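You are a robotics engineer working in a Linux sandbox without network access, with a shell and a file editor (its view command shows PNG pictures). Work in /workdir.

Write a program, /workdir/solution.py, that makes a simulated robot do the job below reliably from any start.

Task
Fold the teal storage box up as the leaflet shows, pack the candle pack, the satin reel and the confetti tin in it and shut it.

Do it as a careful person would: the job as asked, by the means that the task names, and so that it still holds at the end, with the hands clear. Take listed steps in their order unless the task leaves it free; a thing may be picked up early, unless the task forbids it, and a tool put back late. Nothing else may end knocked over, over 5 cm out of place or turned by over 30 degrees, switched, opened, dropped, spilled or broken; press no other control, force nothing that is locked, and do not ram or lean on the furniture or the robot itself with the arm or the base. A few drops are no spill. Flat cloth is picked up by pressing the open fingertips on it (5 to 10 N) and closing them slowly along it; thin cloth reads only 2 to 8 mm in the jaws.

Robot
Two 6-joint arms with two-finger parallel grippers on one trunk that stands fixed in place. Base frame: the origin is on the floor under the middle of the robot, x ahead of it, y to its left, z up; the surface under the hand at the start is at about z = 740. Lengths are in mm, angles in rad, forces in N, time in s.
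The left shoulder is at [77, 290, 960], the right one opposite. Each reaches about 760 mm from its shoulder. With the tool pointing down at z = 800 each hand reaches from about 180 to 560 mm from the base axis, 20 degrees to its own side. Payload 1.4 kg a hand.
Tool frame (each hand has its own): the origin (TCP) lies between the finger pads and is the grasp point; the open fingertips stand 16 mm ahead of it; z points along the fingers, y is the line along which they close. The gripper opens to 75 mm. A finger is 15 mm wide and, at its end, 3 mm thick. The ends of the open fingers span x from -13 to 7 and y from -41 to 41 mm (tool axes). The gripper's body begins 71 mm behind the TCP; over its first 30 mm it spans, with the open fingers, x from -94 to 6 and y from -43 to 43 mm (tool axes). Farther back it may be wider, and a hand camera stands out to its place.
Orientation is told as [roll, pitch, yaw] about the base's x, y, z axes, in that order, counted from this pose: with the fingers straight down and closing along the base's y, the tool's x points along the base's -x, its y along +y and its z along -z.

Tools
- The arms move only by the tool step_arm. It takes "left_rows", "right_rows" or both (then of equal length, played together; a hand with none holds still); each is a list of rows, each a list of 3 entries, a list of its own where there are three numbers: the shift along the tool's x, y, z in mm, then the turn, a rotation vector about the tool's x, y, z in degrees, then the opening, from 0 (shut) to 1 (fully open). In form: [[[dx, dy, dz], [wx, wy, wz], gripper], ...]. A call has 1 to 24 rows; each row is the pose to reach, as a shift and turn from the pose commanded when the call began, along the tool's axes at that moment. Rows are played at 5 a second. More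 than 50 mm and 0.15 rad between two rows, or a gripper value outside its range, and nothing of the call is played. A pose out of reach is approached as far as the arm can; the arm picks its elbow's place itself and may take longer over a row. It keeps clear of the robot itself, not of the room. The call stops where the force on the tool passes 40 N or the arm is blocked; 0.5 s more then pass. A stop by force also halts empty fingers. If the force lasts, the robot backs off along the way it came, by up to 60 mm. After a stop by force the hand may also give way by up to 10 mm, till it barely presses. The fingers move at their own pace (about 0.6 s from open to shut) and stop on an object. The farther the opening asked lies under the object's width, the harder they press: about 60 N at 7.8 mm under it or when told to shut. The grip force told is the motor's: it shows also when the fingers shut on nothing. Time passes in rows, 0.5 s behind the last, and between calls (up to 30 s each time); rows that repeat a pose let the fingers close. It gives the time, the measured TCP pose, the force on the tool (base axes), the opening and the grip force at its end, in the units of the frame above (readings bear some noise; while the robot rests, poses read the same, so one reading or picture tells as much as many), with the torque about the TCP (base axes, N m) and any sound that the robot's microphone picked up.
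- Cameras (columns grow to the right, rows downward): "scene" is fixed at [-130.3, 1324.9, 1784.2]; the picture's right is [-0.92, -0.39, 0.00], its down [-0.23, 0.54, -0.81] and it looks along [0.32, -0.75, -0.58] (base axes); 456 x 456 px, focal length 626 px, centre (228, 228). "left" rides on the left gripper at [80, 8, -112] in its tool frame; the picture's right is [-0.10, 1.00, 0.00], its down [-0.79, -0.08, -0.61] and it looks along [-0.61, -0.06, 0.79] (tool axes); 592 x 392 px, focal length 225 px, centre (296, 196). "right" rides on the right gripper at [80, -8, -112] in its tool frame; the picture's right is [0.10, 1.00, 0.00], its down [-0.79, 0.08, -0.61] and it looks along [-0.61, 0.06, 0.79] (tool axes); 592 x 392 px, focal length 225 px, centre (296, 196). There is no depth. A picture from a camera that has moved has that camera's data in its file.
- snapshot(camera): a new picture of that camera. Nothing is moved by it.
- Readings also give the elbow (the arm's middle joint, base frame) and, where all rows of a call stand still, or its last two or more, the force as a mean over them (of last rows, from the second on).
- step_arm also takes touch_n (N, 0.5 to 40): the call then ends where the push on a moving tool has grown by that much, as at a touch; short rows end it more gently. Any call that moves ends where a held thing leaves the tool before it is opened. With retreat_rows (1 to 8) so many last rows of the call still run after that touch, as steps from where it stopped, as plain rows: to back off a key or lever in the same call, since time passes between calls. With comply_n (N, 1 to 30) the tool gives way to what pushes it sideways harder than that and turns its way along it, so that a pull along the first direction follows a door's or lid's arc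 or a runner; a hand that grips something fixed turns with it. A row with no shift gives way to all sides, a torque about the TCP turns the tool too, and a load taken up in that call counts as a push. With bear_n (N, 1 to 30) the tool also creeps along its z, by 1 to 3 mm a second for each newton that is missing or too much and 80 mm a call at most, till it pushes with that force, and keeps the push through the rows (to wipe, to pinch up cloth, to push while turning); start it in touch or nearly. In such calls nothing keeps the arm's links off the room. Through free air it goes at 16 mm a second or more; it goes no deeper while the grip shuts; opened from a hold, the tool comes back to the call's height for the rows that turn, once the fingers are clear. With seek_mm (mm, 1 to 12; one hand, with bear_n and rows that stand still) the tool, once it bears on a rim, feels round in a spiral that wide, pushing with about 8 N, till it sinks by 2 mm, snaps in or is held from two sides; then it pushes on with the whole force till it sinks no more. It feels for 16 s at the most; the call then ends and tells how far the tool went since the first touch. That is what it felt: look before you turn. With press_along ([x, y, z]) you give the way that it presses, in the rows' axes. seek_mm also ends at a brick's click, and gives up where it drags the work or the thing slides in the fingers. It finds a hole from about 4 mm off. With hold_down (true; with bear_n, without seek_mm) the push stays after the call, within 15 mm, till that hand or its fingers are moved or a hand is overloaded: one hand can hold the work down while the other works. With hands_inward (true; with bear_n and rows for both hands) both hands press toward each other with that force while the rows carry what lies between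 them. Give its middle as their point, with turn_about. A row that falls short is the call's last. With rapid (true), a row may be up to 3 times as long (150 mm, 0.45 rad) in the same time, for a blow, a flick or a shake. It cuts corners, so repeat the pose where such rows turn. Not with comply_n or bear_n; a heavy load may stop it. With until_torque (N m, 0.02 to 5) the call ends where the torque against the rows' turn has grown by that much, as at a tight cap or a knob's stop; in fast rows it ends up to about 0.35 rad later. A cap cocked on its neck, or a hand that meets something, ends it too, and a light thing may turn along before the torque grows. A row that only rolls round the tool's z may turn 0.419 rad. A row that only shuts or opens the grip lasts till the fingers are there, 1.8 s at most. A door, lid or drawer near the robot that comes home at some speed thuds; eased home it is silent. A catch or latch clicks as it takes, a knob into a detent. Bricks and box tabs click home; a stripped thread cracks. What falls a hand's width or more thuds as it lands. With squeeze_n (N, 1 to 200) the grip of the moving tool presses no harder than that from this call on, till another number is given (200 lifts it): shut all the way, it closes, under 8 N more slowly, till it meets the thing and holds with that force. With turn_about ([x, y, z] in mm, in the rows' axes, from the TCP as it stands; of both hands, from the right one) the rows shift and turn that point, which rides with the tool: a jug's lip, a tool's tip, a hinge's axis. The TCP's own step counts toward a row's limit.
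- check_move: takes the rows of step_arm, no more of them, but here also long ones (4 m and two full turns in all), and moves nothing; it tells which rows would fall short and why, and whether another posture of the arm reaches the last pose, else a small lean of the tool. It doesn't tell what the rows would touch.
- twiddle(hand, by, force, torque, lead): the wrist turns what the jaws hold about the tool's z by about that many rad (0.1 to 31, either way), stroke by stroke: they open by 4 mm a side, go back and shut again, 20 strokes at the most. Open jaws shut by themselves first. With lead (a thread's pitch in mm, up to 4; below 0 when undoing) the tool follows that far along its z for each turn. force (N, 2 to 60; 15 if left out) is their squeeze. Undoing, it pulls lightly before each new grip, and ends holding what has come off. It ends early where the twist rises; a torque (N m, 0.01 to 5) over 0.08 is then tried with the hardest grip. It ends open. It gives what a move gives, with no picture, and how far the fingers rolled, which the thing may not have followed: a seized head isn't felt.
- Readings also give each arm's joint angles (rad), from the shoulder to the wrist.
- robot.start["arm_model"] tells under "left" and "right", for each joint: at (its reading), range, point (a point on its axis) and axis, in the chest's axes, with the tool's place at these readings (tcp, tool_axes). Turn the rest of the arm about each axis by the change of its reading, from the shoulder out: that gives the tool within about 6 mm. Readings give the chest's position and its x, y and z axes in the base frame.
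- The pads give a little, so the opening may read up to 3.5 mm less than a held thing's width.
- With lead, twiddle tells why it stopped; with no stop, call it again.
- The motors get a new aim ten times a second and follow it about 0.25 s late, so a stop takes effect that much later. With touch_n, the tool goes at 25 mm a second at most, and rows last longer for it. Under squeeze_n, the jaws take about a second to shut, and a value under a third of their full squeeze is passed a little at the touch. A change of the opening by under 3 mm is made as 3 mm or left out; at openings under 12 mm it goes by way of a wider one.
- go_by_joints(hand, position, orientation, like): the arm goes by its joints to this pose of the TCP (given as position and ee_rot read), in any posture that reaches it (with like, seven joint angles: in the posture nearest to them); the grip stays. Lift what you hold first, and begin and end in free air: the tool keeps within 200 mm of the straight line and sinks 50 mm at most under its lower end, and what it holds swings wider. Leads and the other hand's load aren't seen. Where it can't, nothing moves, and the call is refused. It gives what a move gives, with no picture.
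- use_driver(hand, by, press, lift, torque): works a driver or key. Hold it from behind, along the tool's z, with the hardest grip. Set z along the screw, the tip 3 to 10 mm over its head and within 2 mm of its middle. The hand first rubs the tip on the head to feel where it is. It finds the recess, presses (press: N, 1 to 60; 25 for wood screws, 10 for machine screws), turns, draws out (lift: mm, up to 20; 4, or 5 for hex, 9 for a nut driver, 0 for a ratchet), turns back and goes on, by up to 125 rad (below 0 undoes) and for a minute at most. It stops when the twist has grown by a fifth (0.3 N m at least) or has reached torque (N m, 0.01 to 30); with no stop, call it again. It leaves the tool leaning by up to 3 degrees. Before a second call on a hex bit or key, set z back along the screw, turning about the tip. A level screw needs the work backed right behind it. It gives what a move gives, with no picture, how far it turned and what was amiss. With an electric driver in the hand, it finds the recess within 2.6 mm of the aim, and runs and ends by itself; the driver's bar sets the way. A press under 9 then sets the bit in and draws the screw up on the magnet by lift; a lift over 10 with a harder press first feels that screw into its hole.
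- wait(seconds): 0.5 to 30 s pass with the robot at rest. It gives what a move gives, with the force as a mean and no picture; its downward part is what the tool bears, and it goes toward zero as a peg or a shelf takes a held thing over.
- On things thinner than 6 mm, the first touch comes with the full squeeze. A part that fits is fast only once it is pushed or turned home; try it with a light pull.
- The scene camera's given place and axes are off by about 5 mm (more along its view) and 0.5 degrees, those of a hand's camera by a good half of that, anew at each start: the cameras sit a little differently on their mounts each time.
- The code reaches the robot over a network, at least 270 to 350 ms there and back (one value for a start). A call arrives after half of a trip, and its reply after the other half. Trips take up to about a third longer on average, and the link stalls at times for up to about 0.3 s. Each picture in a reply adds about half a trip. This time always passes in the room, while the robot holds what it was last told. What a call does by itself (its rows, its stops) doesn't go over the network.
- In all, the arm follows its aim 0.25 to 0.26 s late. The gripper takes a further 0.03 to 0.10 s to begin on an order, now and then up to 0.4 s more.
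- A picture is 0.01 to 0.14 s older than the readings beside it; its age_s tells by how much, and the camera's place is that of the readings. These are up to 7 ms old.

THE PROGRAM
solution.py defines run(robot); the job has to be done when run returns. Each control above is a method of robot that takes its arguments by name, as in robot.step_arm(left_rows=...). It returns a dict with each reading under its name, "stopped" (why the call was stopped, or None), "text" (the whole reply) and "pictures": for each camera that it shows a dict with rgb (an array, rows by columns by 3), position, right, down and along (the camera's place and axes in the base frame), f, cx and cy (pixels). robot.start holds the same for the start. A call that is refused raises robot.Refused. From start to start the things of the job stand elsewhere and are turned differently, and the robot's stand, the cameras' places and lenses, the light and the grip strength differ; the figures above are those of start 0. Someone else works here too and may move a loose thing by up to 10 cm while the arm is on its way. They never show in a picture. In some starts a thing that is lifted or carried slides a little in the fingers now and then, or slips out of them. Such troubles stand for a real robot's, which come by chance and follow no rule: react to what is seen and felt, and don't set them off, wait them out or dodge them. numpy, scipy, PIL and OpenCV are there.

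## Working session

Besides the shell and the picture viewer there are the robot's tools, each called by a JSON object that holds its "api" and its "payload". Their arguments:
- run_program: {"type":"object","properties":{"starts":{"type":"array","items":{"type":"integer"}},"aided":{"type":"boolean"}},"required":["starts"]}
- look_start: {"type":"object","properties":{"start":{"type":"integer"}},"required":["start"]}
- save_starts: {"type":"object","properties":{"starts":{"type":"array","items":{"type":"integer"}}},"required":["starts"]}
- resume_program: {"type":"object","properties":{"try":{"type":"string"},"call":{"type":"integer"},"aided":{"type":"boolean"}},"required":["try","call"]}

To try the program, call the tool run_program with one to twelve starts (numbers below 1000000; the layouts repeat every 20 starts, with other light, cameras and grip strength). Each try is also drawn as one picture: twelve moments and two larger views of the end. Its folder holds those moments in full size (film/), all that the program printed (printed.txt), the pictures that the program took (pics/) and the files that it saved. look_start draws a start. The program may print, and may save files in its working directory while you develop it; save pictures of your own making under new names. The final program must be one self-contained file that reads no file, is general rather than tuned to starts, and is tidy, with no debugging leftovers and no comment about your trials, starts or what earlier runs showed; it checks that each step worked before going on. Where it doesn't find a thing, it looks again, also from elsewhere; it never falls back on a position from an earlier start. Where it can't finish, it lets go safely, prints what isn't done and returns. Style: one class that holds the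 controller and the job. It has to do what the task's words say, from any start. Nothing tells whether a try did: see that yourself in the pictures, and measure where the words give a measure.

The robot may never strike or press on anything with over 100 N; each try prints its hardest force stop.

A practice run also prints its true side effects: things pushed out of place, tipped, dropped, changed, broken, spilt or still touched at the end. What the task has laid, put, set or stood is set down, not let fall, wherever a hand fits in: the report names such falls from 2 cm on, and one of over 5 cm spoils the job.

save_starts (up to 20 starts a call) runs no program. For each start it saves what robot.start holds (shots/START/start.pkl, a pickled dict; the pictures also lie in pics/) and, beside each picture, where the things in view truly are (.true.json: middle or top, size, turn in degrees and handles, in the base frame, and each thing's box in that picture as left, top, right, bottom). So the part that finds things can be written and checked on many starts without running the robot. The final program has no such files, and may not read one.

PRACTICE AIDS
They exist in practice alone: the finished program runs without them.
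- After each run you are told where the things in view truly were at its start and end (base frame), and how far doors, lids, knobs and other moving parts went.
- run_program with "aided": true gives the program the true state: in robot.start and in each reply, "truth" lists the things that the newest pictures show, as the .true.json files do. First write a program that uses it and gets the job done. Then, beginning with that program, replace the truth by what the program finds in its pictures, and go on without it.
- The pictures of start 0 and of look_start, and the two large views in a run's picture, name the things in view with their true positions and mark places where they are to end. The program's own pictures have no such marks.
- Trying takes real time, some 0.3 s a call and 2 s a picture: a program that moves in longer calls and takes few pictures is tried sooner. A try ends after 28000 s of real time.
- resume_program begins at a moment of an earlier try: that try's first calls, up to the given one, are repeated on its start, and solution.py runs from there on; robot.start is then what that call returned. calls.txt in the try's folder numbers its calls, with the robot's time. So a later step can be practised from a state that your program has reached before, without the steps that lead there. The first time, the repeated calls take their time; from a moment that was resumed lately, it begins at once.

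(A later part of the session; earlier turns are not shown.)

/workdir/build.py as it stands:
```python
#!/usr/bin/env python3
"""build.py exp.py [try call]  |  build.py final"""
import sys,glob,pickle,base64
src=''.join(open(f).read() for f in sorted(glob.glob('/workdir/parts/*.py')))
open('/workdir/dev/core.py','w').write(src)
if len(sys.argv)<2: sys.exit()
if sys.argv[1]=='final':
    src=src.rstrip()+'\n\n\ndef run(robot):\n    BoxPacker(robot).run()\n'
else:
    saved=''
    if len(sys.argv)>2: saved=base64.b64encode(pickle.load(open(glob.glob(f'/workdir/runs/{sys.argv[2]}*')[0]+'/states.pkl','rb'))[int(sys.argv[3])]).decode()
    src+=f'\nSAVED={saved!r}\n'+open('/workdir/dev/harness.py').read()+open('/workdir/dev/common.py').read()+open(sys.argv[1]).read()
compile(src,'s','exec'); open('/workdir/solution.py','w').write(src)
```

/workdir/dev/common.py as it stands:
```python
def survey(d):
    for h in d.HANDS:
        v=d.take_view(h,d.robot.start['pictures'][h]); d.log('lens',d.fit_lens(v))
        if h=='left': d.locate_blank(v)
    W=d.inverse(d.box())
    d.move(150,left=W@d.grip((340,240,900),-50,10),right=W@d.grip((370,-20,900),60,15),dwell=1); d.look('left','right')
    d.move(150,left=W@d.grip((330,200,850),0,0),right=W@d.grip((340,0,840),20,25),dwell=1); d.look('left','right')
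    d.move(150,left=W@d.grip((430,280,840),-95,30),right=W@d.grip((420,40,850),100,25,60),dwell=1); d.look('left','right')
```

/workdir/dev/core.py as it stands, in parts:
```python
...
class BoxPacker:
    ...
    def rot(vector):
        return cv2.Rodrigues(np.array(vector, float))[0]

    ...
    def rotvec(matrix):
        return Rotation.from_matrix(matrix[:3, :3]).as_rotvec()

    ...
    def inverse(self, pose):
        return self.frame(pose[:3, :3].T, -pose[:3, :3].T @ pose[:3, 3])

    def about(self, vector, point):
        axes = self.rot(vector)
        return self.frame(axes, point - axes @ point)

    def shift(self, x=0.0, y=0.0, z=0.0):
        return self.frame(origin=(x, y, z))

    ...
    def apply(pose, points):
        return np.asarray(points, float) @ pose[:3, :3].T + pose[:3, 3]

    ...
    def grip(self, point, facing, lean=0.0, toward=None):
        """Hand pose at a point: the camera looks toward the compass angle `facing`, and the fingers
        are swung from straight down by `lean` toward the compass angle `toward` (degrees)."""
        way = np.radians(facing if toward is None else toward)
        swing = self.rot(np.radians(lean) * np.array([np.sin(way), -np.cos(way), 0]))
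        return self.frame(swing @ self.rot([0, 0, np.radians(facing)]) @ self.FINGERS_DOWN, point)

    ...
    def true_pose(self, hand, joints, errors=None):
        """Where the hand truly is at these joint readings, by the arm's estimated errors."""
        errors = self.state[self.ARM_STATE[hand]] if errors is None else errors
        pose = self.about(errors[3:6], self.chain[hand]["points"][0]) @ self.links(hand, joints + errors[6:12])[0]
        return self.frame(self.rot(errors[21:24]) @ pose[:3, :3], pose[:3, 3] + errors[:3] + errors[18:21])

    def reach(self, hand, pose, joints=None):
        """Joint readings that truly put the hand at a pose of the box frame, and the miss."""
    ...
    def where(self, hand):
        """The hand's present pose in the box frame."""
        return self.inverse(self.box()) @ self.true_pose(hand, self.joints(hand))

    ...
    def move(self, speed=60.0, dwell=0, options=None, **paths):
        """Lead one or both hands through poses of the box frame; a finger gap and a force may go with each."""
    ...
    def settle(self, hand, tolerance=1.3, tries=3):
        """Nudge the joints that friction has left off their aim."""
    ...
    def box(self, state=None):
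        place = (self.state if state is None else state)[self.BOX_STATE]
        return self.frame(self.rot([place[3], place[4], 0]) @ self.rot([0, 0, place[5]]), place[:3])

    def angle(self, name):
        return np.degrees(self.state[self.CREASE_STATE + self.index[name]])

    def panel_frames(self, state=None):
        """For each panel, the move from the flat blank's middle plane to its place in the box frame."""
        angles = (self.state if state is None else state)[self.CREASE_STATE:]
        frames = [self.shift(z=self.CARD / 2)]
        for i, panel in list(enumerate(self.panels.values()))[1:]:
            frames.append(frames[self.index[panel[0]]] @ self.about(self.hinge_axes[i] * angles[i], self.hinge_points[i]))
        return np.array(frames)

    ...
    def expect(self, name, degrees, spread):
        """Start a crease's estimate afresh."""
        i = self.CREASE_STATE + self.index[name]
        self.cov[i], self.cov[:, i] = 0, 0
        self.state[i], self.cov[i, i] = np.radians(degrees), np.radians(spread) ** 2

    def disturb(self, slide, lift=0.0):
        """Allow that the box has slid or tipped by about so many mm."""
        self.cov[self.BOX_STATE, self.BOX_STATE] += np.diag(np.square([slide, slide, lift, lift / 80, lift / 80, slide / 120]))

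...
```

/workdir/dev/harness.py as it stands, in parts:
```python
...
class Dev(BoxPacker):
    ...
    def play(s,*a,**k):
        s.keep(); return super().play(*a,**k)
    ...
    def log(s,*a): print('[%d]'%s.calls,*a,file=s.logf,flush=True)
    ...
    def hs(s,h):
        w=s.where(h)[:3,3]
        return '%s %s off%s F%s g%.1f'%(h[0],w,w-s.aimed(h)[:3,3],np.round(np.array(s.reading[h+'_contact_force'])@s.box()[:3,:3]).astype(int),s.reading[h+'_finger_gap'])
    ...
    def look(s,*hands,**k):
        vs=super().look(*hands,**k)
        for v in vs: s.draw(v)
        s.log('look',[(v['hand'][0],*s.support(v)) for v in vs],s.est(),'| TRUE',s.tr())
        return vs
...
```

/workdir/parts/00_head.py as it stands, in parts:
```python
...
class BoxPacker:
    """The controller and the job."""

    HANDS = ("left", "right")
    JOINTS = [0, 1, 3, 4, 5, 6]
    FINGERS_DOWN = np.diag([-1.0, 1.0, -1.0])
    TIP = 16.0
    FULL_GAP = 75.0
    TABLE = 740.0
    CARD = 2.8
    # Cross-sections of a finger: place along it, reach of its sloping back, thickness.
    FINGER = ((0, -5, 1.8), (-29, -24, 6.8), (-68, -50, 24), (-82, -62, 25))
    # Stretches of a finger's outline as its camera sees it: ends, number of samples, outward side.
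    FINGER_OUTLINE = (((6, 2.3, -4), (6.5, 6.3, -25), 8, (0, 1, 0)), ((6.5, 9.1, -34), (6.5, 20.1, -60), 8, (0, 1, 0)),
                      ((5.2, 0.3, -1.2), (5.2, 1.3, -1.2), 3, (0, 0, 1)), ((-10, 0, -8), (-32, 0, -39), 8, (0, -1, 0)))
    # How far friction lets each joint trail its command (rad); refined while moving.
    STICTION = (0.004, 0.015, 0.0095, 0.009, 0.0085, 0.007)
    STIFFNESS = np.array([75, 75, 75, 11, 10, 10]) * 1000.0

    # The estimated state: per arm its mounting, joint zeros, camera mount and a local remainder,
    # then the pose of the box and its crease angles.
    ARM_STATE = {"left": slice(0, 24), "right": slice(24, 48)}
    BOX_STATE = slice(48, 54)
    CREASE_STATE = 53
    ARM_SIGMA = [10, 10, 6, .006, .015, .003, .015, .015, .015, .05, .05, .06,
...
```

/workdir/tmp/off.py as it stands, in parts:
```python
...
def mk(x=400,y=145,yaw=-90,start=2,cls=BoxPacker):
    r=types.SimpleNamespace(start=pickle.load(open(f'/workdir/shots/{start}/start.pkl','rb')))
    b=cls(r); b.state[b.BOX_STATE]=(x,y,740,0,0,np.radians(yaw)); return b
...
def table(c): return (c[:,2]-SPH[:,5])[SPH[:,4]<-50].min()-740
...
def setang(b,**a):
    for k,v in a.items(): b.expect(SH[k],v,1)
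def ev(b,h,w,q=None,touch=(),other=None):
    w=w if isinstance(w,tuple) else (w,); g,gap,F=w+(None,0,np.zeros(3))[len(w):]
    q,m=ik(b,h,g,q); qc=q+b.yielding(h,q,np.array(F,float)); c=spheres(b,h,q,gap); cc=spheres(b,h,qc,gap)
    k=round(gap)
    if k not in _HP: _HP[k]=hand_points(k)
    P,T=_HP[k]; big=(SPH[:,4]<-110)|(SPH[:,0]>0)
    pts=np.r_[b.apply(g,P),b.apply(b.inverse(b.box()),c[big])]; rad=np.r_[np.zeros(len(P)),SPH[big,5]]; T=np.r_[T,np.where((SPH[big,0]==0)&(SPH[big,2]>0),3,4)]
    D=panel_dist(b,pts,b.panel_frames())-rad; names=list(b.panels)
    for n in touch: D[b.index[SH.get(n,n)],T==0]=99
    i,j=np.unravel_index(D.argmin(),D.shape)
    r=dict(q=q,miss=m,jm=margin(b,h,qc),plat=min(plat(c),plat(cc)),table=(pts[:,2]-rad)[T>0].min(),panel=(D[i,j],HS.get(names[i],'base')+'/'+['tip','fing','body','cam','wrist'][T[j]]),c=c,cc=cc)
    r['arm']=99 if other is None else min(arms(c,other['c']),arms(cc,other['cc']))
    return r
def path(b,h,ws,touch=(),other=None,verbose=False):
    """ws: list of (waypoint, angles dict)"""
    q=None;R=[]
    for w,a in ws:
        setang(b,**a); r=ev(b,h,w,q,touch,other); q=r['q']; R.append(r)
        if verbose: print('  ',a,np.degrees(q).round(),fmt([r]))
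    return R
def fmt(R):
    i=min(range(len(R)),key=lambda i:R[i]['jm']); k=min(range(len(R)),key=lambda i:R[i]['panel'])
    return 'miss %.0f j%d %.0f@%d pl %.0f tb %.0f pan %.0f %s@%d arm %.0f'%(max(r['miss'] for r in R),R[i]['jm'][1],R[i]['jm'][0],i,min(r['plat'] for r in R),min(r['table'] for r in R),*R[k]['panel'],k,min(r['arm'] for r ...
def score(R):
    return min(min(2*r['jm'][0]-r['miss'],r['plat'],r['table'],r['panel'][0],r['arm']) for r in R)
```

```bash
cd /workdir && ls runs/024_start2 | head -30; for r in 019 020 021 022 023 024 025; do ./L $r | cut -c1-170; done; cat tmp/r2.py
```

```text
calls.txt
film
film.png
log.txt
pics
printed.txt
solution.py
states.pkl
v076.jpg
v078.jpg
views.pkl
/workdir/runs/019_start2
[31]  box 406,170,742 y-90 t0 F=12 | l [-54.3 -89.1  40.8] off[ 0.8 -0.6 -1.9] F[-1 -4 -1] g74.9
[33]  box 406,170,741 y-90 t0 F=12 | l [ -75.3 -103.9   12.4] off[-0.3 -1.1 -0.6] F[-1 -1  2] g40.3
[35]  box 408,169,741 y-91 t0 F=14 | l [-73.1 -68.3  50.6] off[ 1.8 -0.2 -0.7] F[-2 -4  0] g40.3
[37] free box 408,169,741 y-91 t0 F=14 | l [-75.9 -91.6  29.8] off[-0.9 -0.1 -1.7] F[-2 -1  3] g40.3
[39] 90 box 408,169,741 y-91 t0 F=14 | l [-75.1 -37.3  49.3] off[-0.1 -1.8 -1.4] F[-1 -4  0] g40.3
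[41] back box 408,169,741 y-91 t0 F=13 | l [-75.6 -91.2  23.1] off[-0.6 -0.5 -0.1] F[ 0 -1  3] g40.3
[43] 115 box 408,169,741 y-91 t0 F=13 | l [-74.7 -14.3  40.6] off[ 0.3 -1.5 -0.3] F[-2 -5  1] g40.3
[45] back box 408,169,741 y-91 t0 F=13 | l [-75.3 -74.7  44.9] off[-0.3 -0.6  0.1] F[ 1  3 -1] g40.3
[47] 140 box 408,169,741 y-91 t0 F=13 | l [-74.9   3.8  21.8] off[ 0.1 -0.4  0.3] F[ 0 -6  1] g40.3
[49] back box 408,169,741 y-91 t0 F=13 | l [-75.4 -51.4  54.7] off[-0.4 -0.8  0.2] F[ 1  4 -1] g40.3
[51] wait box 408,169,741 y-91 t0 F=13 | l [-75.6 -52.2  54.6] off[-0.6 -1.6  0.1] F[ 1  2 -1] g40.3
[51] end 120.4 cpu 2
/workdir/runs/020_start2
[14] l [ 45.  -83.7   4.3] off[ 0.  -1.3  4.8] F[-2 -3 10] g74.9
[16]  box 401,171,741 y-90 t0 | l [ 44.2 -84.7   3.9] off[-0.8 -2.3  3.4] F[ 1 -3 10] g74.9
[18]  box 400,170,741 y-90 t0 | l [ 44.5 -84.5   4. ] off[-0.3 -2.6  3.5] F[ 0  0 10] g67.9
[20]  box 398,170,742 y-90 t0 | l [ 44.4 -74.8  15.8] off[-0.6  5.9  0.3] F[-2 -3  9] g41.3
[22]  box 398,170,742 y-90 t0 | l [ 45.9 -71.9  23.3] off[0.9 2.5 0.4] F[-2 -5  7] g41.3
[25] open box 398,170,742 y-90 t0 | l [ 45.8 -77.   36.5] off[ 0.8 -6.9 11.6] F[-1 -1  2] g71.5 | r [261.  -18.5  88.7] off[ 1.5 -1.9 -1.3] F[-2  2  0] g59.3
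[26] !! stopped in row 18 (left hand): the force on the tool passed its limit at 40 N (the readings are from after the stop); the commanded pose is now the measured one [
[26] d.move(60,left=[d.shift(z=40)@d.aimed('left'),G(a0+15,75,50,70),G(a0+3,68,50,60),G(a0+3,40,40,60)]); d.peek('left') / self.play({h: t + t[-1:] * dwell for h, t in tr
[26] end 49.8 cpu 1
/workdir/runs/021_start2
[14] l [ 45.2 -83.    4.6] off[ 0.2 -0.5  2.6] F[ 0 -2  6] g74.9
[16]  box 401,170,741 y-90 t0 | l [ 45.1 -83.9   4.4] off[ 0.1 -1.4  1.4] F[1 0 7] g74.9
[17] 9 l [ 44.5 -89.2   5. ] off[-0.5 -6.6  2. ] F[1 0 8] g53.0
[17] assert d.reading['left_finger_gap']>54 / AssertionError
[17] end 32.7 cpu 1
/workdir/runs/022_start2
[14] l [ 45.1 -83.3   4.6] off[ 0.1 -0.8  2.6] F[-1 -2  6] g74.9
[16]  box 401,170,741 y-90 t0 | l [ 44.9 -84.2   4.6] off[-0.1 -1.6  1.6] F[2 0 5] g74.9
[17] 9 l [ 44.5 -88.8   4.9] off[-0.5 -6.3  1.9] F[ 1 -1  8] g54.3
[19]  box 400,170,742 y-90 t0 | l [ 43.5 -81.7  16.2] off[-1.5  1.6 -3.7] F[ 1 -4  6] g39.8
[21]  box 400,170,742 y-90 t0 | l [ 43.4 -75.9  23.3] off[-1.6 -0.6 -4.6] F[-1 -6  4] g40.0
[24] open box 400,170,742 y-90 t0 | l [ 44.1 -83.   37. ] off[ -0.7 -10.5   7. ] F[ 1 -1  2] g72.0 | r [261.3 -21.4  88.8] off[ 1.7 -2.8 -1.2] F[-2  2  0] g59.3
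[24] a0=d.angle('front'); assert a0>14 / AssertionError
[24] end 40.9 cpu 1
/workdir/runs/023_start2
[31]  box 403,170,742 y-90 t0 F=12 | l [-55.8 -88.   30.2] off[-0.6 -4.7 -0. ] F[ 1  3 -2] g74.9
[34] shut box 403,170,741 y-90 t0 F=12 | l [-54.3 -84.1   1.8] off[ 0.7 -2.   0.1] F[-1 -4 13] g67.1
[36] rolled box 406,168,742 y-90 t0 F=11 | l [-52.6 -76.9  14.5] off[ 2.4  1.4 -5.8] F[ 0 -5 10] g38.7
[38]  box 406,169,742 y-90 t0 F=11 | l [-57.4 -80.7  28. ] off[-1.4 -1.2 -1.4] F[ 1  6 -3] g74.9
[41] shut box 408,168,742 y-90 t0 F=13 | l [-54.8 -86.4   2.5] off[ 0.2 -4.1  0.8] F[ 0 -2 12] g58.2
[43] rolled box 408,168,741 y-90 t0 F=44 | l [-55.8 -81.3  19.3] off[-0.8  0.1  1.5] F[-1 -4 11] g54.6
[45]  box 408,168,742 y-90 t0 F=18 | l [-56.9 -87.4  27.8] off[-0.9 -2.1 -1.6] F[ 1  4 -2] g72.5
[48] shut box 409,168,741 y-90 t0 F=19 | l [-54.8 -83.6   2. ] off[ 0.2 -3.3  0.3] F[ 0 -4 13] g63.2
[50] rolled box 412,167,741 y-90 t0 F=49 | l [-55.1 -79.1  19. ] off[-0.1 -0.9 -0.1] F[-2 -5 11] g54.6
[52]  box 412,167,742 y-90 t0 F=23 | l [-56.7 -83.1  27.8] off[-0.7 -1.2 -1.6] F[ 2  6 -3] g73.1
[55] shut box 412,167,741 y-90 t0 F=23 | l [-54.6 -81.    1.9] off[ 0.4 -2.4  0.2] F[ 0 -3 13] g68.1
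[57] rolled box 417,166,741 y-90 t0 F=54 | l [-53.9 -77.2  18.3] off[ 1.1 -2.  -2.3] F[-2 -6 10] g54.3
[59]  box 417,166,742 y-90 t0 F=26 | l [-56.5 -79.6  28.3] off[-0.6 -1.6 -1.1] F[ 1  2 -1] g74.6
[61]  box 417,166,742 y-90 t0 F=26 | l [-40.8 -89.4  21.3] off[-0.8 -0.5  0.1] F[1 1 0] g52.8
[63]  box 437,164,742 y-90 t0 F=60 | l [-39.6 -81.4  42.9] off[2.3 9.9 9.7] F[0 0 3] g2.3
[66] 90 box 457,160,741 y-90 t0 F=84 | l [-37.1 -42.1  49.2] off[ 2.9 14.4 12.8] F[ 0 -4  7] g2.6 | r [194.9 -57.3  61.9] off[ 1.1 -1.3  1.9] F[-1  0 -1] g59.3
[68] back box 462,163,742 y-91 t0 F=43 | l [ -39.  -100.3   39.9] off[ 0.1 -0.3  0.4] F[0 3 1] g70.5
[72] 110 box 469,162,741 y-91 t0 F=107 | l [-39.  -40.2  39.6] off[1.  4.3 5.3] F[ 0 -6  3] g2.9 | r [195.3 -78.8  62.1] off[ 1.  -1.1  2.1] F[-1  1 -1] g59.3
[74] back box 470,163,742 y-92 t0 F=56 | l [-38.9 -69.3  42.2] off[-0.3 -0.5 -1.1] F[ 0  5 -2] g69.4
[75] d.move(40,left=[G(a,35,0,F=1) for a in np.arange(top,prev,-10)[::-1]]); d.peek('left','right',tag=top) / raise RuntimeError(f"the {hand} hand cannot reach {pose[:3, 
[75] end 157.7 cpu 2
/workdir/runs/024_start2
[76]  box 471,162,742 y-92 t0 F=84 | l [-40.  -60.   38.7] off[1.  0.6 2.5] F[-1 -3  1] g2.9
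[78]  box 396,167,744 y-92 t2 B=1 F=81 | l [-37.8 -61.3  41.5] off[1.3 4.1 0.2] F[ 0  5 -2] g2.6
[78] d.move(80,right=[H(60),H(3),H(3,12)]); d.peek('left',box=True) / self.play({h: t + t[-1:] * dwell for h, t in tracks.items()}, **(options or {})) / s.keep(); return 
[78] end 161.3 cpu 1
/workdir/runs/025_start2
[76]  box 471,162,742 y-92 t0 F=84 | l [-40.  -60.   38.7] off[1.  0.6 2.5] F[-1 -3  1] g2.9
[78]  box 396,167,743 y-92 t2 B=1 F=81 | l [-37.8 -61.4  41.5] off[1.3 4.  0.2] F[ 1  3 -1] g2.6
[80]  box 396,167,743 y-92 t2 B=1 F=81 | l [-37.9 -61.5  41.3] off[1.2 3.9 0. ] F[ 0  2 -3] g2.6
[82]  box 396,167,741 y-92 t0 F=89 | l [-43.5 -21.8  48.5] off[ -5.5 -16.1  -1.2] F[-2 -5  2] g74.9
[84] 125 box 396,167,741 y-92 t0 F=97 | l [-43.1 -13.9  43.9] off[ -5.2 -19.1   0.9] F[ 0 -5  3] g74.9
[86] free box 397,168,741 y-92 t0 F=55 | l [-37.4 -59.4  54.4] off[-0.5 -0.6 -0.5] F[ 1  4 -1] g74.9
[88] wait box 397,168,741 y-92 t0 F=55 | l [-37.1 -59.9  54.6] off[-0.2 -1.1 -0.3] F[0 3 0] g74.9
[90] again box 397,168,741 y-92 t0 F=95 | l [-42.6 -15.4  44.6] off[ -4.7 -20.7   1.7] F[-1 -5  2] g74.9
[92] wait box 397,168,741 y-93 t0 F=96 | l [-43.1 -14.2  44.6] off[ -5.1 -19.5   1.6] F[-1 -5  2] g74.9
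[94] free box 398,168,741 y-93 t0 F=55 | l [-37.3 -59.9  53.9] off[-0.5 -0.4 -1. ] F[ 2  5 -2] g74.9
[94] end 236.4 cpu 1
from off import *
import itertools
def G(b,s,a,x,r,mu,facing):
    roll=lambda a:b.about([s*np.radians(a),0,0],np.array([0,s*56.5,1.4]))
    return roll(a-90)@b.grip((x,s*56.5,1.4+r),facing,mu,0)
for yaw in(-100,-90,-80,-70):
  b=mk(390,155,yaw)
  for s,n in((-1,'F'),(1,'B')):
   for h in b.HANDS:
    setang(b,F=0 if s<0 else 86,B=0); res=[]; sg=-1 if h=='left' else 1
    for x,mu,facing in itertools.product((125,110)+((60,-30) if s<0 else ()),(15,30,40,50,60,70),(0,180)):
        R=path(b,h,[((G(b,s,a,sg*x,35,-sg*mu,facing),3),{n:a}) for a in(70,100,125,148)],touch=(n,'Lfe','Lbe','Rfe','Rbe'))
        res.append((score(R),x,mu,facing,fmt(R)))
    for r in sorted(res)[::-1][:2]: print(yaw,n,h[0],r[1:])
```

```bash
cd /workdir && sed -n '/^def experiment/,$p' runs/018_start2/solution.py; ./L 018 | cut -c1-150 | head -14; sed -n '/^def experiment/,$p' runs/023_start2/solution.py; ./L 013 | cut -c1-200 | head -12; cat runs/023_start2/printed.txt | head; python3 - <<E
import sys; sys.path.insert(0,'tmp')
from off import *
b=mk()
for h in b.HANDS: print(np.degrees(b.chain[h]['range']).T, b.chain[h]['points'], b.chain[h]['axes'])
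E
```

```text
def experiment(d):
    import re
    rs=np.random.RandomState(1); U=rs.uniform; out=[]
    d.state[d.BOX_STATE]=(400,145,740,0,0,-np.pi/2)
    R=d.robot._r
    def probe(h,goal):
        a=d.commanded[h]; g=d.box()@goal; q=d.joints(h); rows=[];qs=[];ps=[]
        o=d.inverse(a@d.shift(z=-16))
        mid=d.frame(g[:3,:3],a[:3,3])
        for p in [d.between(a,mid,t) for t in (.33,.66,1)]+[d.between(mid,g,t) for t in np.linspace(0,1,22)[1:]]:
            q,m=d.solve_joints(h,p,q,0.03)
            if m>1: break
            s=o@p@d.shift(z=-16); rows.append([s[:3,3].tolist(),np.degrees(d.rotvec(s)).tolist(),d.gap[h]/75]); qs.append(q); ps.append(p)
        if len(rows)<18: return 0
        t=R.check_move(**{h+'_rows':rows})['text']
        out.append(dict(hand=h,qs=qs,ps=ps,text=t,q={k:d.joints(k) for k in d.HANDS},gap=dict(d.gap))); return 1
    d.move(200,right=d.grip((330,-20,200),150,20))
    n=0
    while n<16:
        g=d.grip((U(-20,100),U(-40,60),U(70,110)),U(-20,200),U(0,45),U(-20,140))
        try: d.move(200,left=(g,rs.choice([0,75])))
        except RuntimeError as e: continue
        n+=1; k=0; c=d.aimed('left')[:3,3]
        while k<25: k+=probe('right',d.grip(c+(U(-30,0),U(-110,110),U(-70,70)),U(60,300),U(10,70),U(120,220)))
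        k=0
        while k<5: k+=probe('left',d.grip((U(-150,80),U(-240,-190),U(0,120)),U(-20,200),U(0,60),U(0,160)))
    pickle.dump(out,open('probe.pkl','wb'))
/workdir/runs/018_start2
[18] end 230.8 cpu 24
def experiment(d):
    A=np.array
    roll=lambda a,y=-56.5:d.about([-np.radians(a),0,0],A([0,y,1.4]))
    def B(a,G,gap,dz=0,fz=-10,y=-48):
        return (d.grip((-55,y,1.5+dz),0,-a,90)@d.shift(y=-G/2),gap,A([0,0,fz]))
    d.move(30,left=B(30,75,75,10,0))
    for k in range(4):
        d.peek('left',box=True); a0=d.angle('front')
        if a0>40: break
        y=-56.5-61*np.cos(np.radians(a0))+68
        d.move(30,left=[B(2,75,75,10,0,y),B(2,75,75,-2,0,y),B(2,75,75,-1,-10,y)])
        d.move(60,left=B(2,68,0,-1,-10,y),dwell=5,options=dict(squeeze_n=8)); d.peek('left',tag='shut')
        G=d.reading['left_finger_gap'];Y=d.where('left')[1,3]+G/2
        d.move(30,left=[B(a,G,0,0,-10,Y) for a in (12,24,34)]); d.peek('left',tag='rolled')
        d.move(30,left=[B(34,G+10,G+10,8,0,Y),B(25,75,75,12,0,Y+8)])
    def G(a,r,gap,turn=None,F=0):
        p=d.apply(roll(a),(-40,-56.5-r,1.4)); g=roll((a if turn is None else turn)-90)@d.grip((0,0,0),0,20,0); g[:3,3]=p
        return (g,gap,A([0,0,-F]))
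    d.peek('left',box=True); a0=d.angle('front'); assert a0>25
    d.move(40,left=[G(a0+15,35,70,70),G(a0+5,38,50,65)]); d.peek('left')
    d.move(30,left=[G(65,35,0)],dwell=5,options=dict(squeeze_n=30)); d.peek('left',box=True)
    prev=65
    for top in(90,110,128):
        d.move(40,left=[G(a,35,0,F=1) for a in np.arange(top,prev,-10)[::-1]]); d.peek('left','right',tag=top)
        prev=top-25
        d.move(40,left=[G(prev,42,70)]); d.peek('left',tag='back',box=True)
        if top<125: d.move(40,left=[G(prev,35,0)],dwell=5)
    d.reading=d.robot.wait(seconds=20); d.peek('left',tag='wait')
/workdir/runs/013_start2
[0] lens True
[0] lens True
[3] look [('l', 333, 416), ('r', 295, 389)] box 400,170,741 y-90  | TRUE box 401,171,741 y-90 t0
[6] look [('l', 281, 341), ('r', 381, 517)] box 398,170,741 y-90  | TRUE box 401,171,741 y-90 t0
[9] look [('l', 364, 469), ('r', 353, 449)] box 399,169,741 y-90  | TRUE box 401,171,741 y-90 t0
[10]  box 401,171,741 y-90 t0 | l [-119.    20.5   98. ] off[ 0.6 -0.2 -0.9] F[ 2 -7  1] g74.9
[12] look [('l', 163, 184)] box 398,169,741 y-90  | TRUE box 401,171,741 y-90 t0
[14]  box 401,171,741 y-90 t0 | l [-55.4 -89.6  -0.2] off[-0.4 -4.6 -1.6] F[-1  1 11] g74.9
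[17]  box 399,171,742 y-90 t0 | l [-54.4 -88.2  -0.4] off[-0.2 -4.3 -1.8] F[-1 -1 11] g61.9 | r [200.6 -19.   59.8] off[ 0.1 -1.1 -0.2] F[-2  3 -1] g59.3
[20]  box 401,170,742 y-90 t0 | l [-56.2 -87.2   8.1] off[-1.2 -5.4 -1. ] F[-1 -4  9] g58.5 | r [200.8 -19.1  59.9] off[ 0.3 -1.2 -0.1] F[-2  2  0] g59.3
[23]  box 401,170,742 y-90 t0 | l [-56.3 -82.9  18.6] off[-1.3 -5.9  0.5] F[ 0 -2  8] g58.5 | r [200.8 -19.2  59.9] off[ 0.3 -1.2 -0.1] F[-2  3 -1] g59.3
[[-148.  -88.    2.  -88.    2. -118.]
 [ 173.  118.  175.   88.  178.  118.]] [[  59.88  300.12  919.3 ]
 [  77.08  289.83  960.2 ]
 [ 135.5   254.95 1215.3 ]
 [ 351.95  125.54 1216.3 ]
 [ 386.46  104.95 1142.7 ]
 [ 352.65  124.64 1107.  ]] [[ 0.    0.   -1.  ]
 [ 0.51  0.86  0.  ]
 [ 0.51  0.86  0.  ]
 [ 0.51  0.86  0.  ]
 [ 0.86 -0.51  0.01]
 [-0.    0.02  1.  ]]
[[-148.  -88.    2.  -88.    2. -118.]
 [ 173.  118.  175.   88.  178.  118.]] [[  60.12 -299.88  919.3 ]
 [  77.72 -290.37  960.2 ]
 [ 124.21 -265.05 1218.8 ]
 [ 343.36 -146.26 1257.4 ]
 [ 378.75 -127.15 1183.8 ]
 [ 344.06 -145.36 1148.1 ]] [[ 0.    0.    1.  ]
 [-0.48  0.88  0.  ]
 [-0.48  0.88  0.  ]
 [-0.48  0.88  0.  ]
 [-0.88 -0.48 -0.01]
 [ 0.    0.02 -1.  ]]
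```

```bash
cd /workdir && sed -i 's/table=(pts\[:,2\]-rad)\[T>0\].min()/table=(b.apply(b.box(),pts)[:,2]-740-rad)[T>0].min()/' tmp/off.py && cat > tmp/r3.py <<'E'
from off import *
import itertools
def G(b,s,a,x,r,mu,facing):
    roll=lambda a:b.about([s*np.radians(a),0,0],np.array([0,s*56.5,1.4]))
    return roll(a-90)@b.grip((x,s*56.5,1.4+r),facing,mu,0)
for X in(330,360,390):
 for yaw in(-105,-90):
  b=mk(X,155,yaw)
  for mu in (35,45,55):
    setang(b,F=60); o=''
    for a in (30,40,50,60,70,90,120,135,145,150):
        R=path(b,'right',[((G(b,1,a,118,35,-mu,180),3),{'B':a})],touch=('B','Rbe'))
        o+=' %d:%.0f'%(a,score(R))
    print(X,yaw,mu,o,fmt(R))
E
./build.py; cd tmp; python3 r3.py
```

```text
330 -105 35  30:-9 40:-9 50:-9 60:-9 70:-9 90:-9 120:-9 135:-9 145:-19 150:-30 miss 0 j4 28@0 pl -30 tb 13 pan -9 Rw/wrist@0 arm 99
330 -105 45  30:0 40:0 50:0 60:0 70:0 90:0 120:0 135:0 145:-18 150:-33 miss 0 j4 9@0 pl -33 tb 8 pan -1 Rfe/body@0 arm 99
330 -105 55  30:-3 40:2 50:2 60:2 70:2 90:2 120:2 135:1 145:-33 150:-35 miss 33 j4 2@0 pl -35 tb -12 pan -0 Ri/body@0 arm 99
330 -90 35  30:-104 40:-59 50:-10 60:-9 70:-9 90:-9 120:-9 135:-9 145:-9 150:-10 miss 0 j4 14@0 pl -10 tb 13 pan -9 Rw/wrist@0 arm 99
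330 -90 45  30:-56 40:-8 50:0 60:0 70:0 90:0 120:0 135:0 145:-3 150:-22 miss 0 j4 2@0 pl -22 tb 8 pan -1 Rfe/body@0 arm 99
330 -90 55  30:-73 40:2 50:2 60:2 70:2 90:2 120:2 135:2 145:-14 150:-31 miss 34 j4 2@0 pl -28 tb -22 pan -0 Ri/body@0 arm 99
360 -105 35  30:-13 40:-9 50:-9 60:-9 70:-9 90:-9 120:-9 135:-9 145:-9 150:-24 miss 0 j4 27@0 pl -24 tb 13 pan -9 Rw/wrist@0 arm 99
360 -105 45  30:0 40:0 50:0 60:0 70:0 90:0 120:0 135:0 145:-8 150:-22 miss 0 j4 10@0 pl -22 tb 8 pan -1 Rfe/body@0 arm 99
360 -105 55  30:-3 40:2 50:2 60:2 70:2 90:2 120:2 135:2 145:-20 150:-35 miss 23 j4 2@0 pl -35 tb -11 pan -0 Ri/body@0 arm 99
360 -90 35  30:-125 40:-101 50:-31 60:-8 70:-9 90:-9 120:-9 135:-9 145:-9 150:-9 miss 0 j4 16@0 pl -5 tb 13 pan -9 Rw/wrist@0 arm 99
360 -90 45  30:-76 40:-38 50:0 60:0 70:0 90:0 120:0 135:0 145:-1 150:-8 miss 0 j4 6@0 pl -8 tb 8 pan -1 Rfe/body@0 arm 99
360 -90 55  30:-31 40:-15 50:2 60:2 70:2 90:2 120:2 135:2 145:-0 150:-13 miss 16 j4 2@0 pl -1 tb -13 pan -0 Ri/body@0 arm 99
390 -105 35  30:-46 40:-12 50:-9 60:-9 70:-9 90:-9 120:-9 135:-9 145:-9 150:-9 miss 0 j4 27@0 pl -3 tb 13 pan -9 Rw/wrist@0 arm 99
390 -105 45  30:0 40:0 50:0 60:0 70:0 90:0 120:0 135:0 145:-1 150:-18 miss 0 j4 12@0 pl -18 tb 8 pan -1 Rfe/body@0 arm 99
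390 -105 55  30:-3 40:2 50:2 60:2 70:2 90:2 120:2 135:2 145:-11 150:-23 miss 11 j4 2@0 pl -23 tb -7 pan -0 Ri/body@0 arm 99
390 -90 35  30:-142 40:-121 50:-106 60:-21 70:-9 90:-9 120:-9 135:-9 145:-9 150:-9 miss 0 j4 19@0 pl 15 tb 13 pan -9 Rw/wrist@0 arm 99
390 -90 45  30:-128 40:-105 50:-34 60:0 70:0 90:0 120:0 135:0 145:-1 150:-1 miss 0 j4 10@0 pl 17 tb 8 pan -1 Rfe/body@0 arm 99
390 -90 55  30:-60 40:-23 50:-5 60:2 70:2 90:2 120:2 135:2 145:-0 150:-3 miss 0 j4 3@0 pl 27 tb -3 pan -0 Ri/body@0 arm 99
```

```bash
cd /workdir && cat > parts/50_hold.py <<'E'

    # ------------------------------------------------------------------ handling card

    @staticmethod
    def sprung(degrees):
        """The angle that a crease springs back to from the farthest it was folded."""
        return max(0.0, 0.6 * degrees - 8, degrees - 60.5)

    def swing(self, name, degrees):
        """The move that folds a panel by so much more about its crease."""
        i = self.index[name]
        frame = self.panel_frames()[i]
        return self.about(frame[:3, :3] @ self.hinge_axes[i] * np.radians(degrees), self.apply(frame, self.hinge_points[i]))

    def place(self, x, y, yaw):
        """A pose of the box on the table."""
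        return self.frame(self.rot([0, 0, np.radians(yaw)]), (x, y, self.TABLE))

    def put_box(self, pose, on_table=True):
        """Take over a pose that the box was brought to."""
        tilt = np.cross((0, 0, 1), pose[:3, 2])
        tilt *= np.arccos(min(pose[2, 2], 1.0)) / (np.linalg.norm(tilt) + 1e-9)
        self.state[self.BOX_STATE] = np.r_[pose[:3, 3], tilt[:2], self.rotvec(self.rot(-tilt) @ pose[:3, :3])[2]]
        if on_table:
            level = self.BOX_STATE.start + np.arange(2, 5)
            self.state[level], self.cov[level], self.cov[:, level] = (self.TABLE, 0, 0), 0, 0

    def reachable(self, hand, pose):
        return self.reach(hand, pose)[1] < 1

    def gap_now(self, hand):
        return self.reading[hand + "_finger_gap"]

    def pause(self, hand, rows=2):
        self.play({hand: [(self.aim[hand], self.gap[hand], self.push[hand])] * rows})

    def await_jaws(self, hand):
        """Wait until the fingers have come to rest; gives their gap."""
        for _ in range(8):
            before = self.gap_now(hand)
            self.pause(hand)
            if abs(self.gap_now(hand) - before) < 0.5:
                break
        return self.gap_now(hand)

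    def holds_card(self, hand):
        return 0.8 < self.gap_now(hand) < 6

    def feel(self, hand, name):
        """A panel that is held flat between the pads lies in their plane: correct the estimate by that."""
        joints, arm = self.joints(hand), self.ARM_STATE[hand]

        def offside(state):
            panel = self.box(state) @ self.panel_frames(state)[self.index[name]]
            pose = self.inverse(panel) @ self.true_pose(hand, joints, state[arm])
            return pose[2, [0, 2, 3]] / (0.025, 0.04, 1.5)

        for_now = offside(self.state)
        jac = np.array([offside(self.state + step) - for_now for step in np.eye(len(self.state)) * 1e-4]).T / 1e-4
        gain = self.cov @ jac.T @ np.linalg.inv(jac @ self.cov @ jac.T + np.eye(3))
        self.state, self.cov = self.state - gain @ for_now, self.cov - gain @ jac @ self.cov

    def carry(self, hand, pose, on_table=True):
        """Bring the box to a pose in the room by the panel that the hand holds."""
        held = self.where(hand)
        self.move(70, 1, **{hand: self.inverse(self.box()) @ pose @ held})
        self.put_box(self.box() @ self.where(hand) @ self.inverse(held), on_table)
        self.disturb(4, 0 if on_table else 4)

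    def turn_held(self, hand, name, degrees, press=0.0):
        """Fold the held panel to an angle."""
        start, held = self.angle(name), self.where(hand)
        steps = np.linspace(0, degrees - start, int(abs(degrees - start) / 12) + 2)[1:]
        self.move(50, 1, **{hand: [(self.swing(name, a) @ held, 0, np.array([0, 0, -press])) for a in steps]})
        self.expect(name, degrees, 4)

    def home(self, *hands):
        """Take hands to where they overlook the box."""
        spots = {"left": self.grip((-130, -50, 150), 30, 8), "right": self.grip((160, -70, 150), 150, 18)}
        self.move(170, 1, **{hand: (spots[hand], self.FULL_GAP) for hand in hands})
E
cat > parts/60_walls.py <<'E'

    # ------------------------------------------------------------------ front and back wall

    def pinch_front(self):
        """Take the front wall between its edge and its crease and tilt it up; it keeps part of that."""
        start, press = self.angle("front"), np.array([0, 0, -9.0])

        def rolled(degrees, gap, y, z=0.5):
            return self.grip((-50, y, z), 0, -degrees, 90) @ self.shift(y=-gap / 2)

        inner = -56.5 - 61 * np.cos(np.radians(start)) + 69
        self.move(120, left=[(rolled(2, 75, inner, z), 75) for z in (60, 22)])
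        self.look("left")
        self.move(30, left=rolled(2, 75, inner, 10))
        self.settle("left")
        self.move(30, left=[rolled(2, 75, inner, -0.5), (rolled(2, 75, inner), 75, press)])
        self.move(60, 3, {"squeeze_n": 8}, left=(rolled(2, 68, inner), 0, press))
        gap = self.await_jaws("left")
        inner, roll = self.where("left")[1, 3] + gap / 2, 2
        if 50 < gap < 64:
            roll = max(a for a in range(10, 50, 4) if self.reachable("left", rolled(a + 4, gap, inner)))
            self.move(35, left=[(rolled(a, gap, inner, 1.5), 0, press) for a in np.linspace(2, roll, 4)[1:]])
        held = 50 < self.gap_now("left") < 64
        self.move(40, 0, {"squeeze_n": 200}, left=[(rolled(roll, gap + 10, inner, 10), gap + 10),
                                                    (rolled(0.7 * roll, 75, inner + 8, 15), 75), rolled(2, 75, inner + 8, 60)])
        self.expect("front", max(start, self.sprung(start + roll - 3)) if held else start, 6)
        self.disturb(6)
        self.look("left", "right")

    def front_grip(self, hand, degrees, lean=25.0):
        """Hand pose that holds the front wall flat between the pads when it stands at an angle."""
        side = self.SIDE[hand]
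        return self.swing("front", degrees - 90) @ self.grip((45 * side, -56.5, 36), 90 + 90 * side, lean)

    def scoop_front(self):
        """Slip a finger under the raised edge of the front wall and take it between the pads."""
        slope, gap, rest = np.radians(60), 40, np.radians(self.angle("front"))
        pose = self.front_grip("left", 60, 12)
        edge = -56.5 - 61 * np.cos(rest) + (61 * np.sin(rest) - 3) / np.tan(slope)
        pose[:3, 3] = (-45, edge + gap / 2 * np.sin(slope), 3 + gap / 2 * np.cos(slope))
        self.move(80, left=[(self.shift(y=-12, z=30) @ pose, gap + 16), (self.shift(y=-4, z=4) @ pose, gap + 8)])
        self.move(30, left=(pose, gap))
        self.move(40, left=(self.shift(y=-8 * np.sin(slope)) @ pose, gap - 16))
        self.move(40, 4, left=(self.shift(y=-8, z=18) @ pose, 0))
        self.await_jaws("left")
        if not self.holds_card("left"):
            return False
        self.expect("front", 58, 6)
        self.disturb(15)
        self.feel("left", "front")
        return True

    def raise_front(self):
        for _ in range(8):
            if self.angle("front") < 17:
                self.pinch_front()
            elif self.scoop_front():
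                break
            else:
                self.home("left")
                self.disturb(15)
                self.look("left", "right")
        else:
            raise RuntimeError("the front wall would not come up")
        self.look("left", "right")
        self.turn_held("left", "front", 90)
        self.carry("left", self.place(385, 155, -85))
        self.look("left", "right")
        held, start = self.where("left"), self.angle("front")
        top = max(a for a in range(100, 142, 4) if self.reachable("left", self.swing("front", a + 3 - start) @ held))
        self.turn_held("left", "front", top, 2)
        self.disturb(4)
        self.look("left", "right")
        self.turn_held("left", "front", self.sprung(self.angle("front")))
        self.disturb(4)
        self.look("left", "right")
E
python3 - <<'E'
import re
p='/workdir/parts/00_head.py'; s=open(p).read()
s=s.replace('''    JOINTS = [0, 1''','''    SIDE = {"left": -1, "right": 1}
    JOINTS = [0, 1''')
s=s.replace("STICTION = (0.004, 0.015, 0.0095, 0.009, 0.0085, 0.007)","STICTION = (0.0035, 0.012, 0.007, 0.0075, 0.0075, 0.006)")
open(p,'w').write(s)
E
cat > dev/e1.py <<'E'
def experiment(d):
    survey(d)
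    d.home('left','right'); d.look('left','right')
    d.raise_front()
E
cat >> dev/harness.py <<'E'
def _aj(s,hand):
    g=BoxPacker.await_jaws(s,hand); s.log('jaws',s.hs(hand)); return g
Dev.await_jaws=_aj
E
./build.py dev/e1.py
```

```text
(no output)
```

{"api": "run_program", "payload": {"starts": [2], "aided": true}}

```text
start 2: the program ran to its end; ended at 96 s after 54 calls; force stops 0; side effects: none; picture: runs/028_start2/film.png
truly, at the start (base frame, mm): teal storage box middle [401.0, 171.0, 741.0], turned -90.0 degrees; candle pack middle [532.0, -176.0, 753.0], turned -81.0 degrees; teal storage box inside top [405.0, 171.0, 743.0], turned -90.0 degrees; satin reel middle [438.0, -186.0, 754.0], turned -94.0 degrees; confetti tin middle [358.0, -194.0, 754.0], turned -74.0 degrees; teal storage box front wall middle [314.0, 170.0, 741.0], turned to 0.0 degrees (shut 90.0, open 0.0); teal storage box right front ear middle [316.0, 55.0, 741.0], turned to -0.0 degrees (shut 90.0, open 0.0); teal storage box right outer wall middle [402.0, 47.0, 741.0], turned to -0.0 degrees (shut 90.0, open 0.0); teal storage box right wall top middle [402.0, 13.0, 741.0], turned to 0.0 degrees (shut 90.0, open 0.0); teal storage box left front ear middle [315.0, 285.0, 741.0], turned to -0.0 degrees (shut 90.0, open 0.0); teal storage box right inner wall middle [402.0, -21.0, 741.0], turned to 0.0 degrees (shut 90.0, open 0.0); teal storage box back wall middle [488.0, 171.0, 741.0], turned to -0.0 degrees (shut 90.0, open 0.0); teal storage box right back ear middle [487.0, 56.0, 741.0], turned to 0.0 degrees (shut 90.0, open 0.0); teal storage box left outer wall middle [400.0, 295.0, 741.0], turned to -0.0 degrees (shut 90.0, open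 0.0); parts tray middle [453.0, -184.0, 745.0], turned -84.0 degrees; teal storage box left wall top middle [400.0, 328.0, 741.0], turned to 0.0 degrees (shut 90.0, open 0.0)
truly, at the end (base frame, mm): teal storage box middle [371.0, 167.0, 742.0], turned -88.0 degrees; candle pack middle [532.0, -176.0, 753.0], turned -81.0 degrees; teal storage box inside top [375.0, 167.0, 743.0], turned -88.0 degrees; satin reel middle [438.0, -186.0, 754.0], turned -94.0 degrees; confetti tin middle [358.0, -194.0, 754.0], turned -74.0 degrees; teal storage box front wall middle [285.0, 163.0, 742.0], turned to 0.1 degrees (shut 90.0, open 0.0); teal storage box left front ear middle [281.0, 278.0, 742.0], turned to 0.1 degrees (shut 90.0, open 0.0); teal storage box left outer wall middle [367.0, 291.0, 742.0], turned to 0.1 degrees (shut 90.0, open 0.0); teal storage box left wall top middle [365.0, 324.0, 742.0], turned to -0.0 degrees (shut 90.0, open 0.0); teal storage box right wall top middle [377.0, 9.0, 742.0], turned to -0.0 degrees (shut 90.0, open 0.0); teal storage box left inner wall middle [364.0, 358.0, 742.0], turned to -0.0 degrees (shut 90.0, open 0.0); teal storage box right front ear middle [290.0, 49.0, 742.0], turned to 0.1 degrees (shut 90.0, open 0.0); teal storage box right inner wall middle [379.0, -24.0, 742.0], turned to -0.0 degrees (shut 90.0, open 0.0); teal storage box right outer wall middle [376.0, 43.0, 742.0], turned to 0.0 degrees (shut 90.0, open 0.0); teal storage box back wall middle [458.0, 170.0, 742.0], turned to -0.1 degrees (shut 90.0, open 0.0); teal storage box left back ear middle [453.0, 285.0, 742.0], turned to 0.1 degrees (shut 90.0, open 0.0)
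truly, parts that move: teal storage box front wall turns from 90 (shut) to 0 (open) degrees: 0 at the start, 0 to 0.1 on the way, 0.1 at the end; teal storage box right front ear turns from 90 (shut) to 0 (open) degrees: -0 at the start, -0 to 0.1 on the way, 0.1 at the end; teal storage box right outer wall turns from 90 (shut) to 0 (open) degrees: -0 at the start, -0 to 0.2 on the way, 0 at the end; teal storage box right wall top turns from 90 (shut) to 0 (open) degrees: 0 at the start, 0 to 0 on the way, -0 at the end; teal storage box left front ear turns from 90 (shut) to 0 (open) degrees: -0 at the start, -0 to 0.1 on the way, 0.1 at the end; teal storage box right inner wall turns from 90 (shut) to 0 (open) degrees: 0 at the start, 0 to 0 on the way, -0 at the end; teal storage box back wall turns from 90 (shut) to 0 (open) degrees: -0 at the start, -0.1 to -0 on the way, -0.1 at the end; teal storage box right back ear turns from 90 (shut) to 0 (open) degrees: 0 at the start, 0 to 0 on the way, 0 at the end
```

```bash
cd /workdir && ./L 0
```

```text
/workdir/runs/028_start2
[0] lens True
[0] lens True
[3] look [('l', 333, 416), ('r', 292, 385)] box 400,170,741 y-91  | TRUE box 401,171,741 y-90 t0
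[6] look [('l', 284, 340), ('r', 386, 518)] box 398,170,741 y-90  | TRUE box 401,171,741 y-90 t0
[9] look [('l', 359, 470), ('r', 352, 450)] box 399,169,741 y-90  | TRUE box 401,171,741 y-90 t0
[12] look [('l', 336, 436), ('r', 343, 450)] box 399,169,741 y-90  | TRUE box 401,171,741 y-90 t0
[14] look [('l', 156, 169)] box 398,168,741 y-90  | TRUE box 401,171,741 y-90 t0
[18] jaws l [-46.  -74.7   1.1] off[ 4.   7.8 -0.6] F[0 1 9] g0.0
[21] look [('l', 182, 192), ('r', 320, 438)] box 391,167,741 y-90  | TRUE box 394,170,742 y-89 t0
[23] look [('l', 157, 166)] box 391,167,741 y-90  | TRUE box 394,170,742 y-89 t0
[29] jaws l [-45.1 -74.9   1.3] off[ 4.9  7.6 -0.4] F[0 0 9] g0.0
[32] look [('l', 183, 193), ('r', 320, 438)] box 383,166,741 y-89  | TRUE box 386,169,742 y-89 t0
[34] look [('l', 158, 167)] box 383,166,741 y-89  | TRUE box 386,169,742 y-89 t0
[41] jaws l [-44.9 -74.1   1.1] off[ 5.1  8.4 -0.6] F[ 0  1 10] g0.0
[44] look [('l', 181, 194), ('r', 325, 438)] box 376,165,741 y-89  | TRUE box 379,168,742 y-88 t0
[46] look [('l', 156, 165)] box 376,165,741 y-89  | TRUE box 379,168,742 y-88 t0
[53] jaws l [-44.1 -74.5   1.1] off[ 5.9  8.  -0.6] F[1 1 9] g0.0
[54] !! None ['left hand out of reach, approached as far as the arm can: row 9 (row 9: the arm would meet the other arm; short by 9.0 mm and 0.0 rad)']
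[54] d.raise_front() / self.pinch_front() / self.move(40, 0, {"squeeze_n": 200}, left=[(rolled(roll, gap + 10, inner, 10), gap + 10), / (rolled(0.7 * roll, 75, inner + 8, 15), 75), rolled(2, 75, inner + 8, 60)]) / self.play({h: t + t[-1:] * dwell for h, t in tracks.items()}, **(options or {})) / s.keep(); return super().play(*a,**k) / self.step(rows, options) / r=super().step(*a,**k); s.keep(); return r / raise RuntimeError(f"a move fell short: {self.reading['stopped'] or 'out of reach'}") / RuntimeError: a move fell short: out of reach
[54] end 95.7 cpu 4
```

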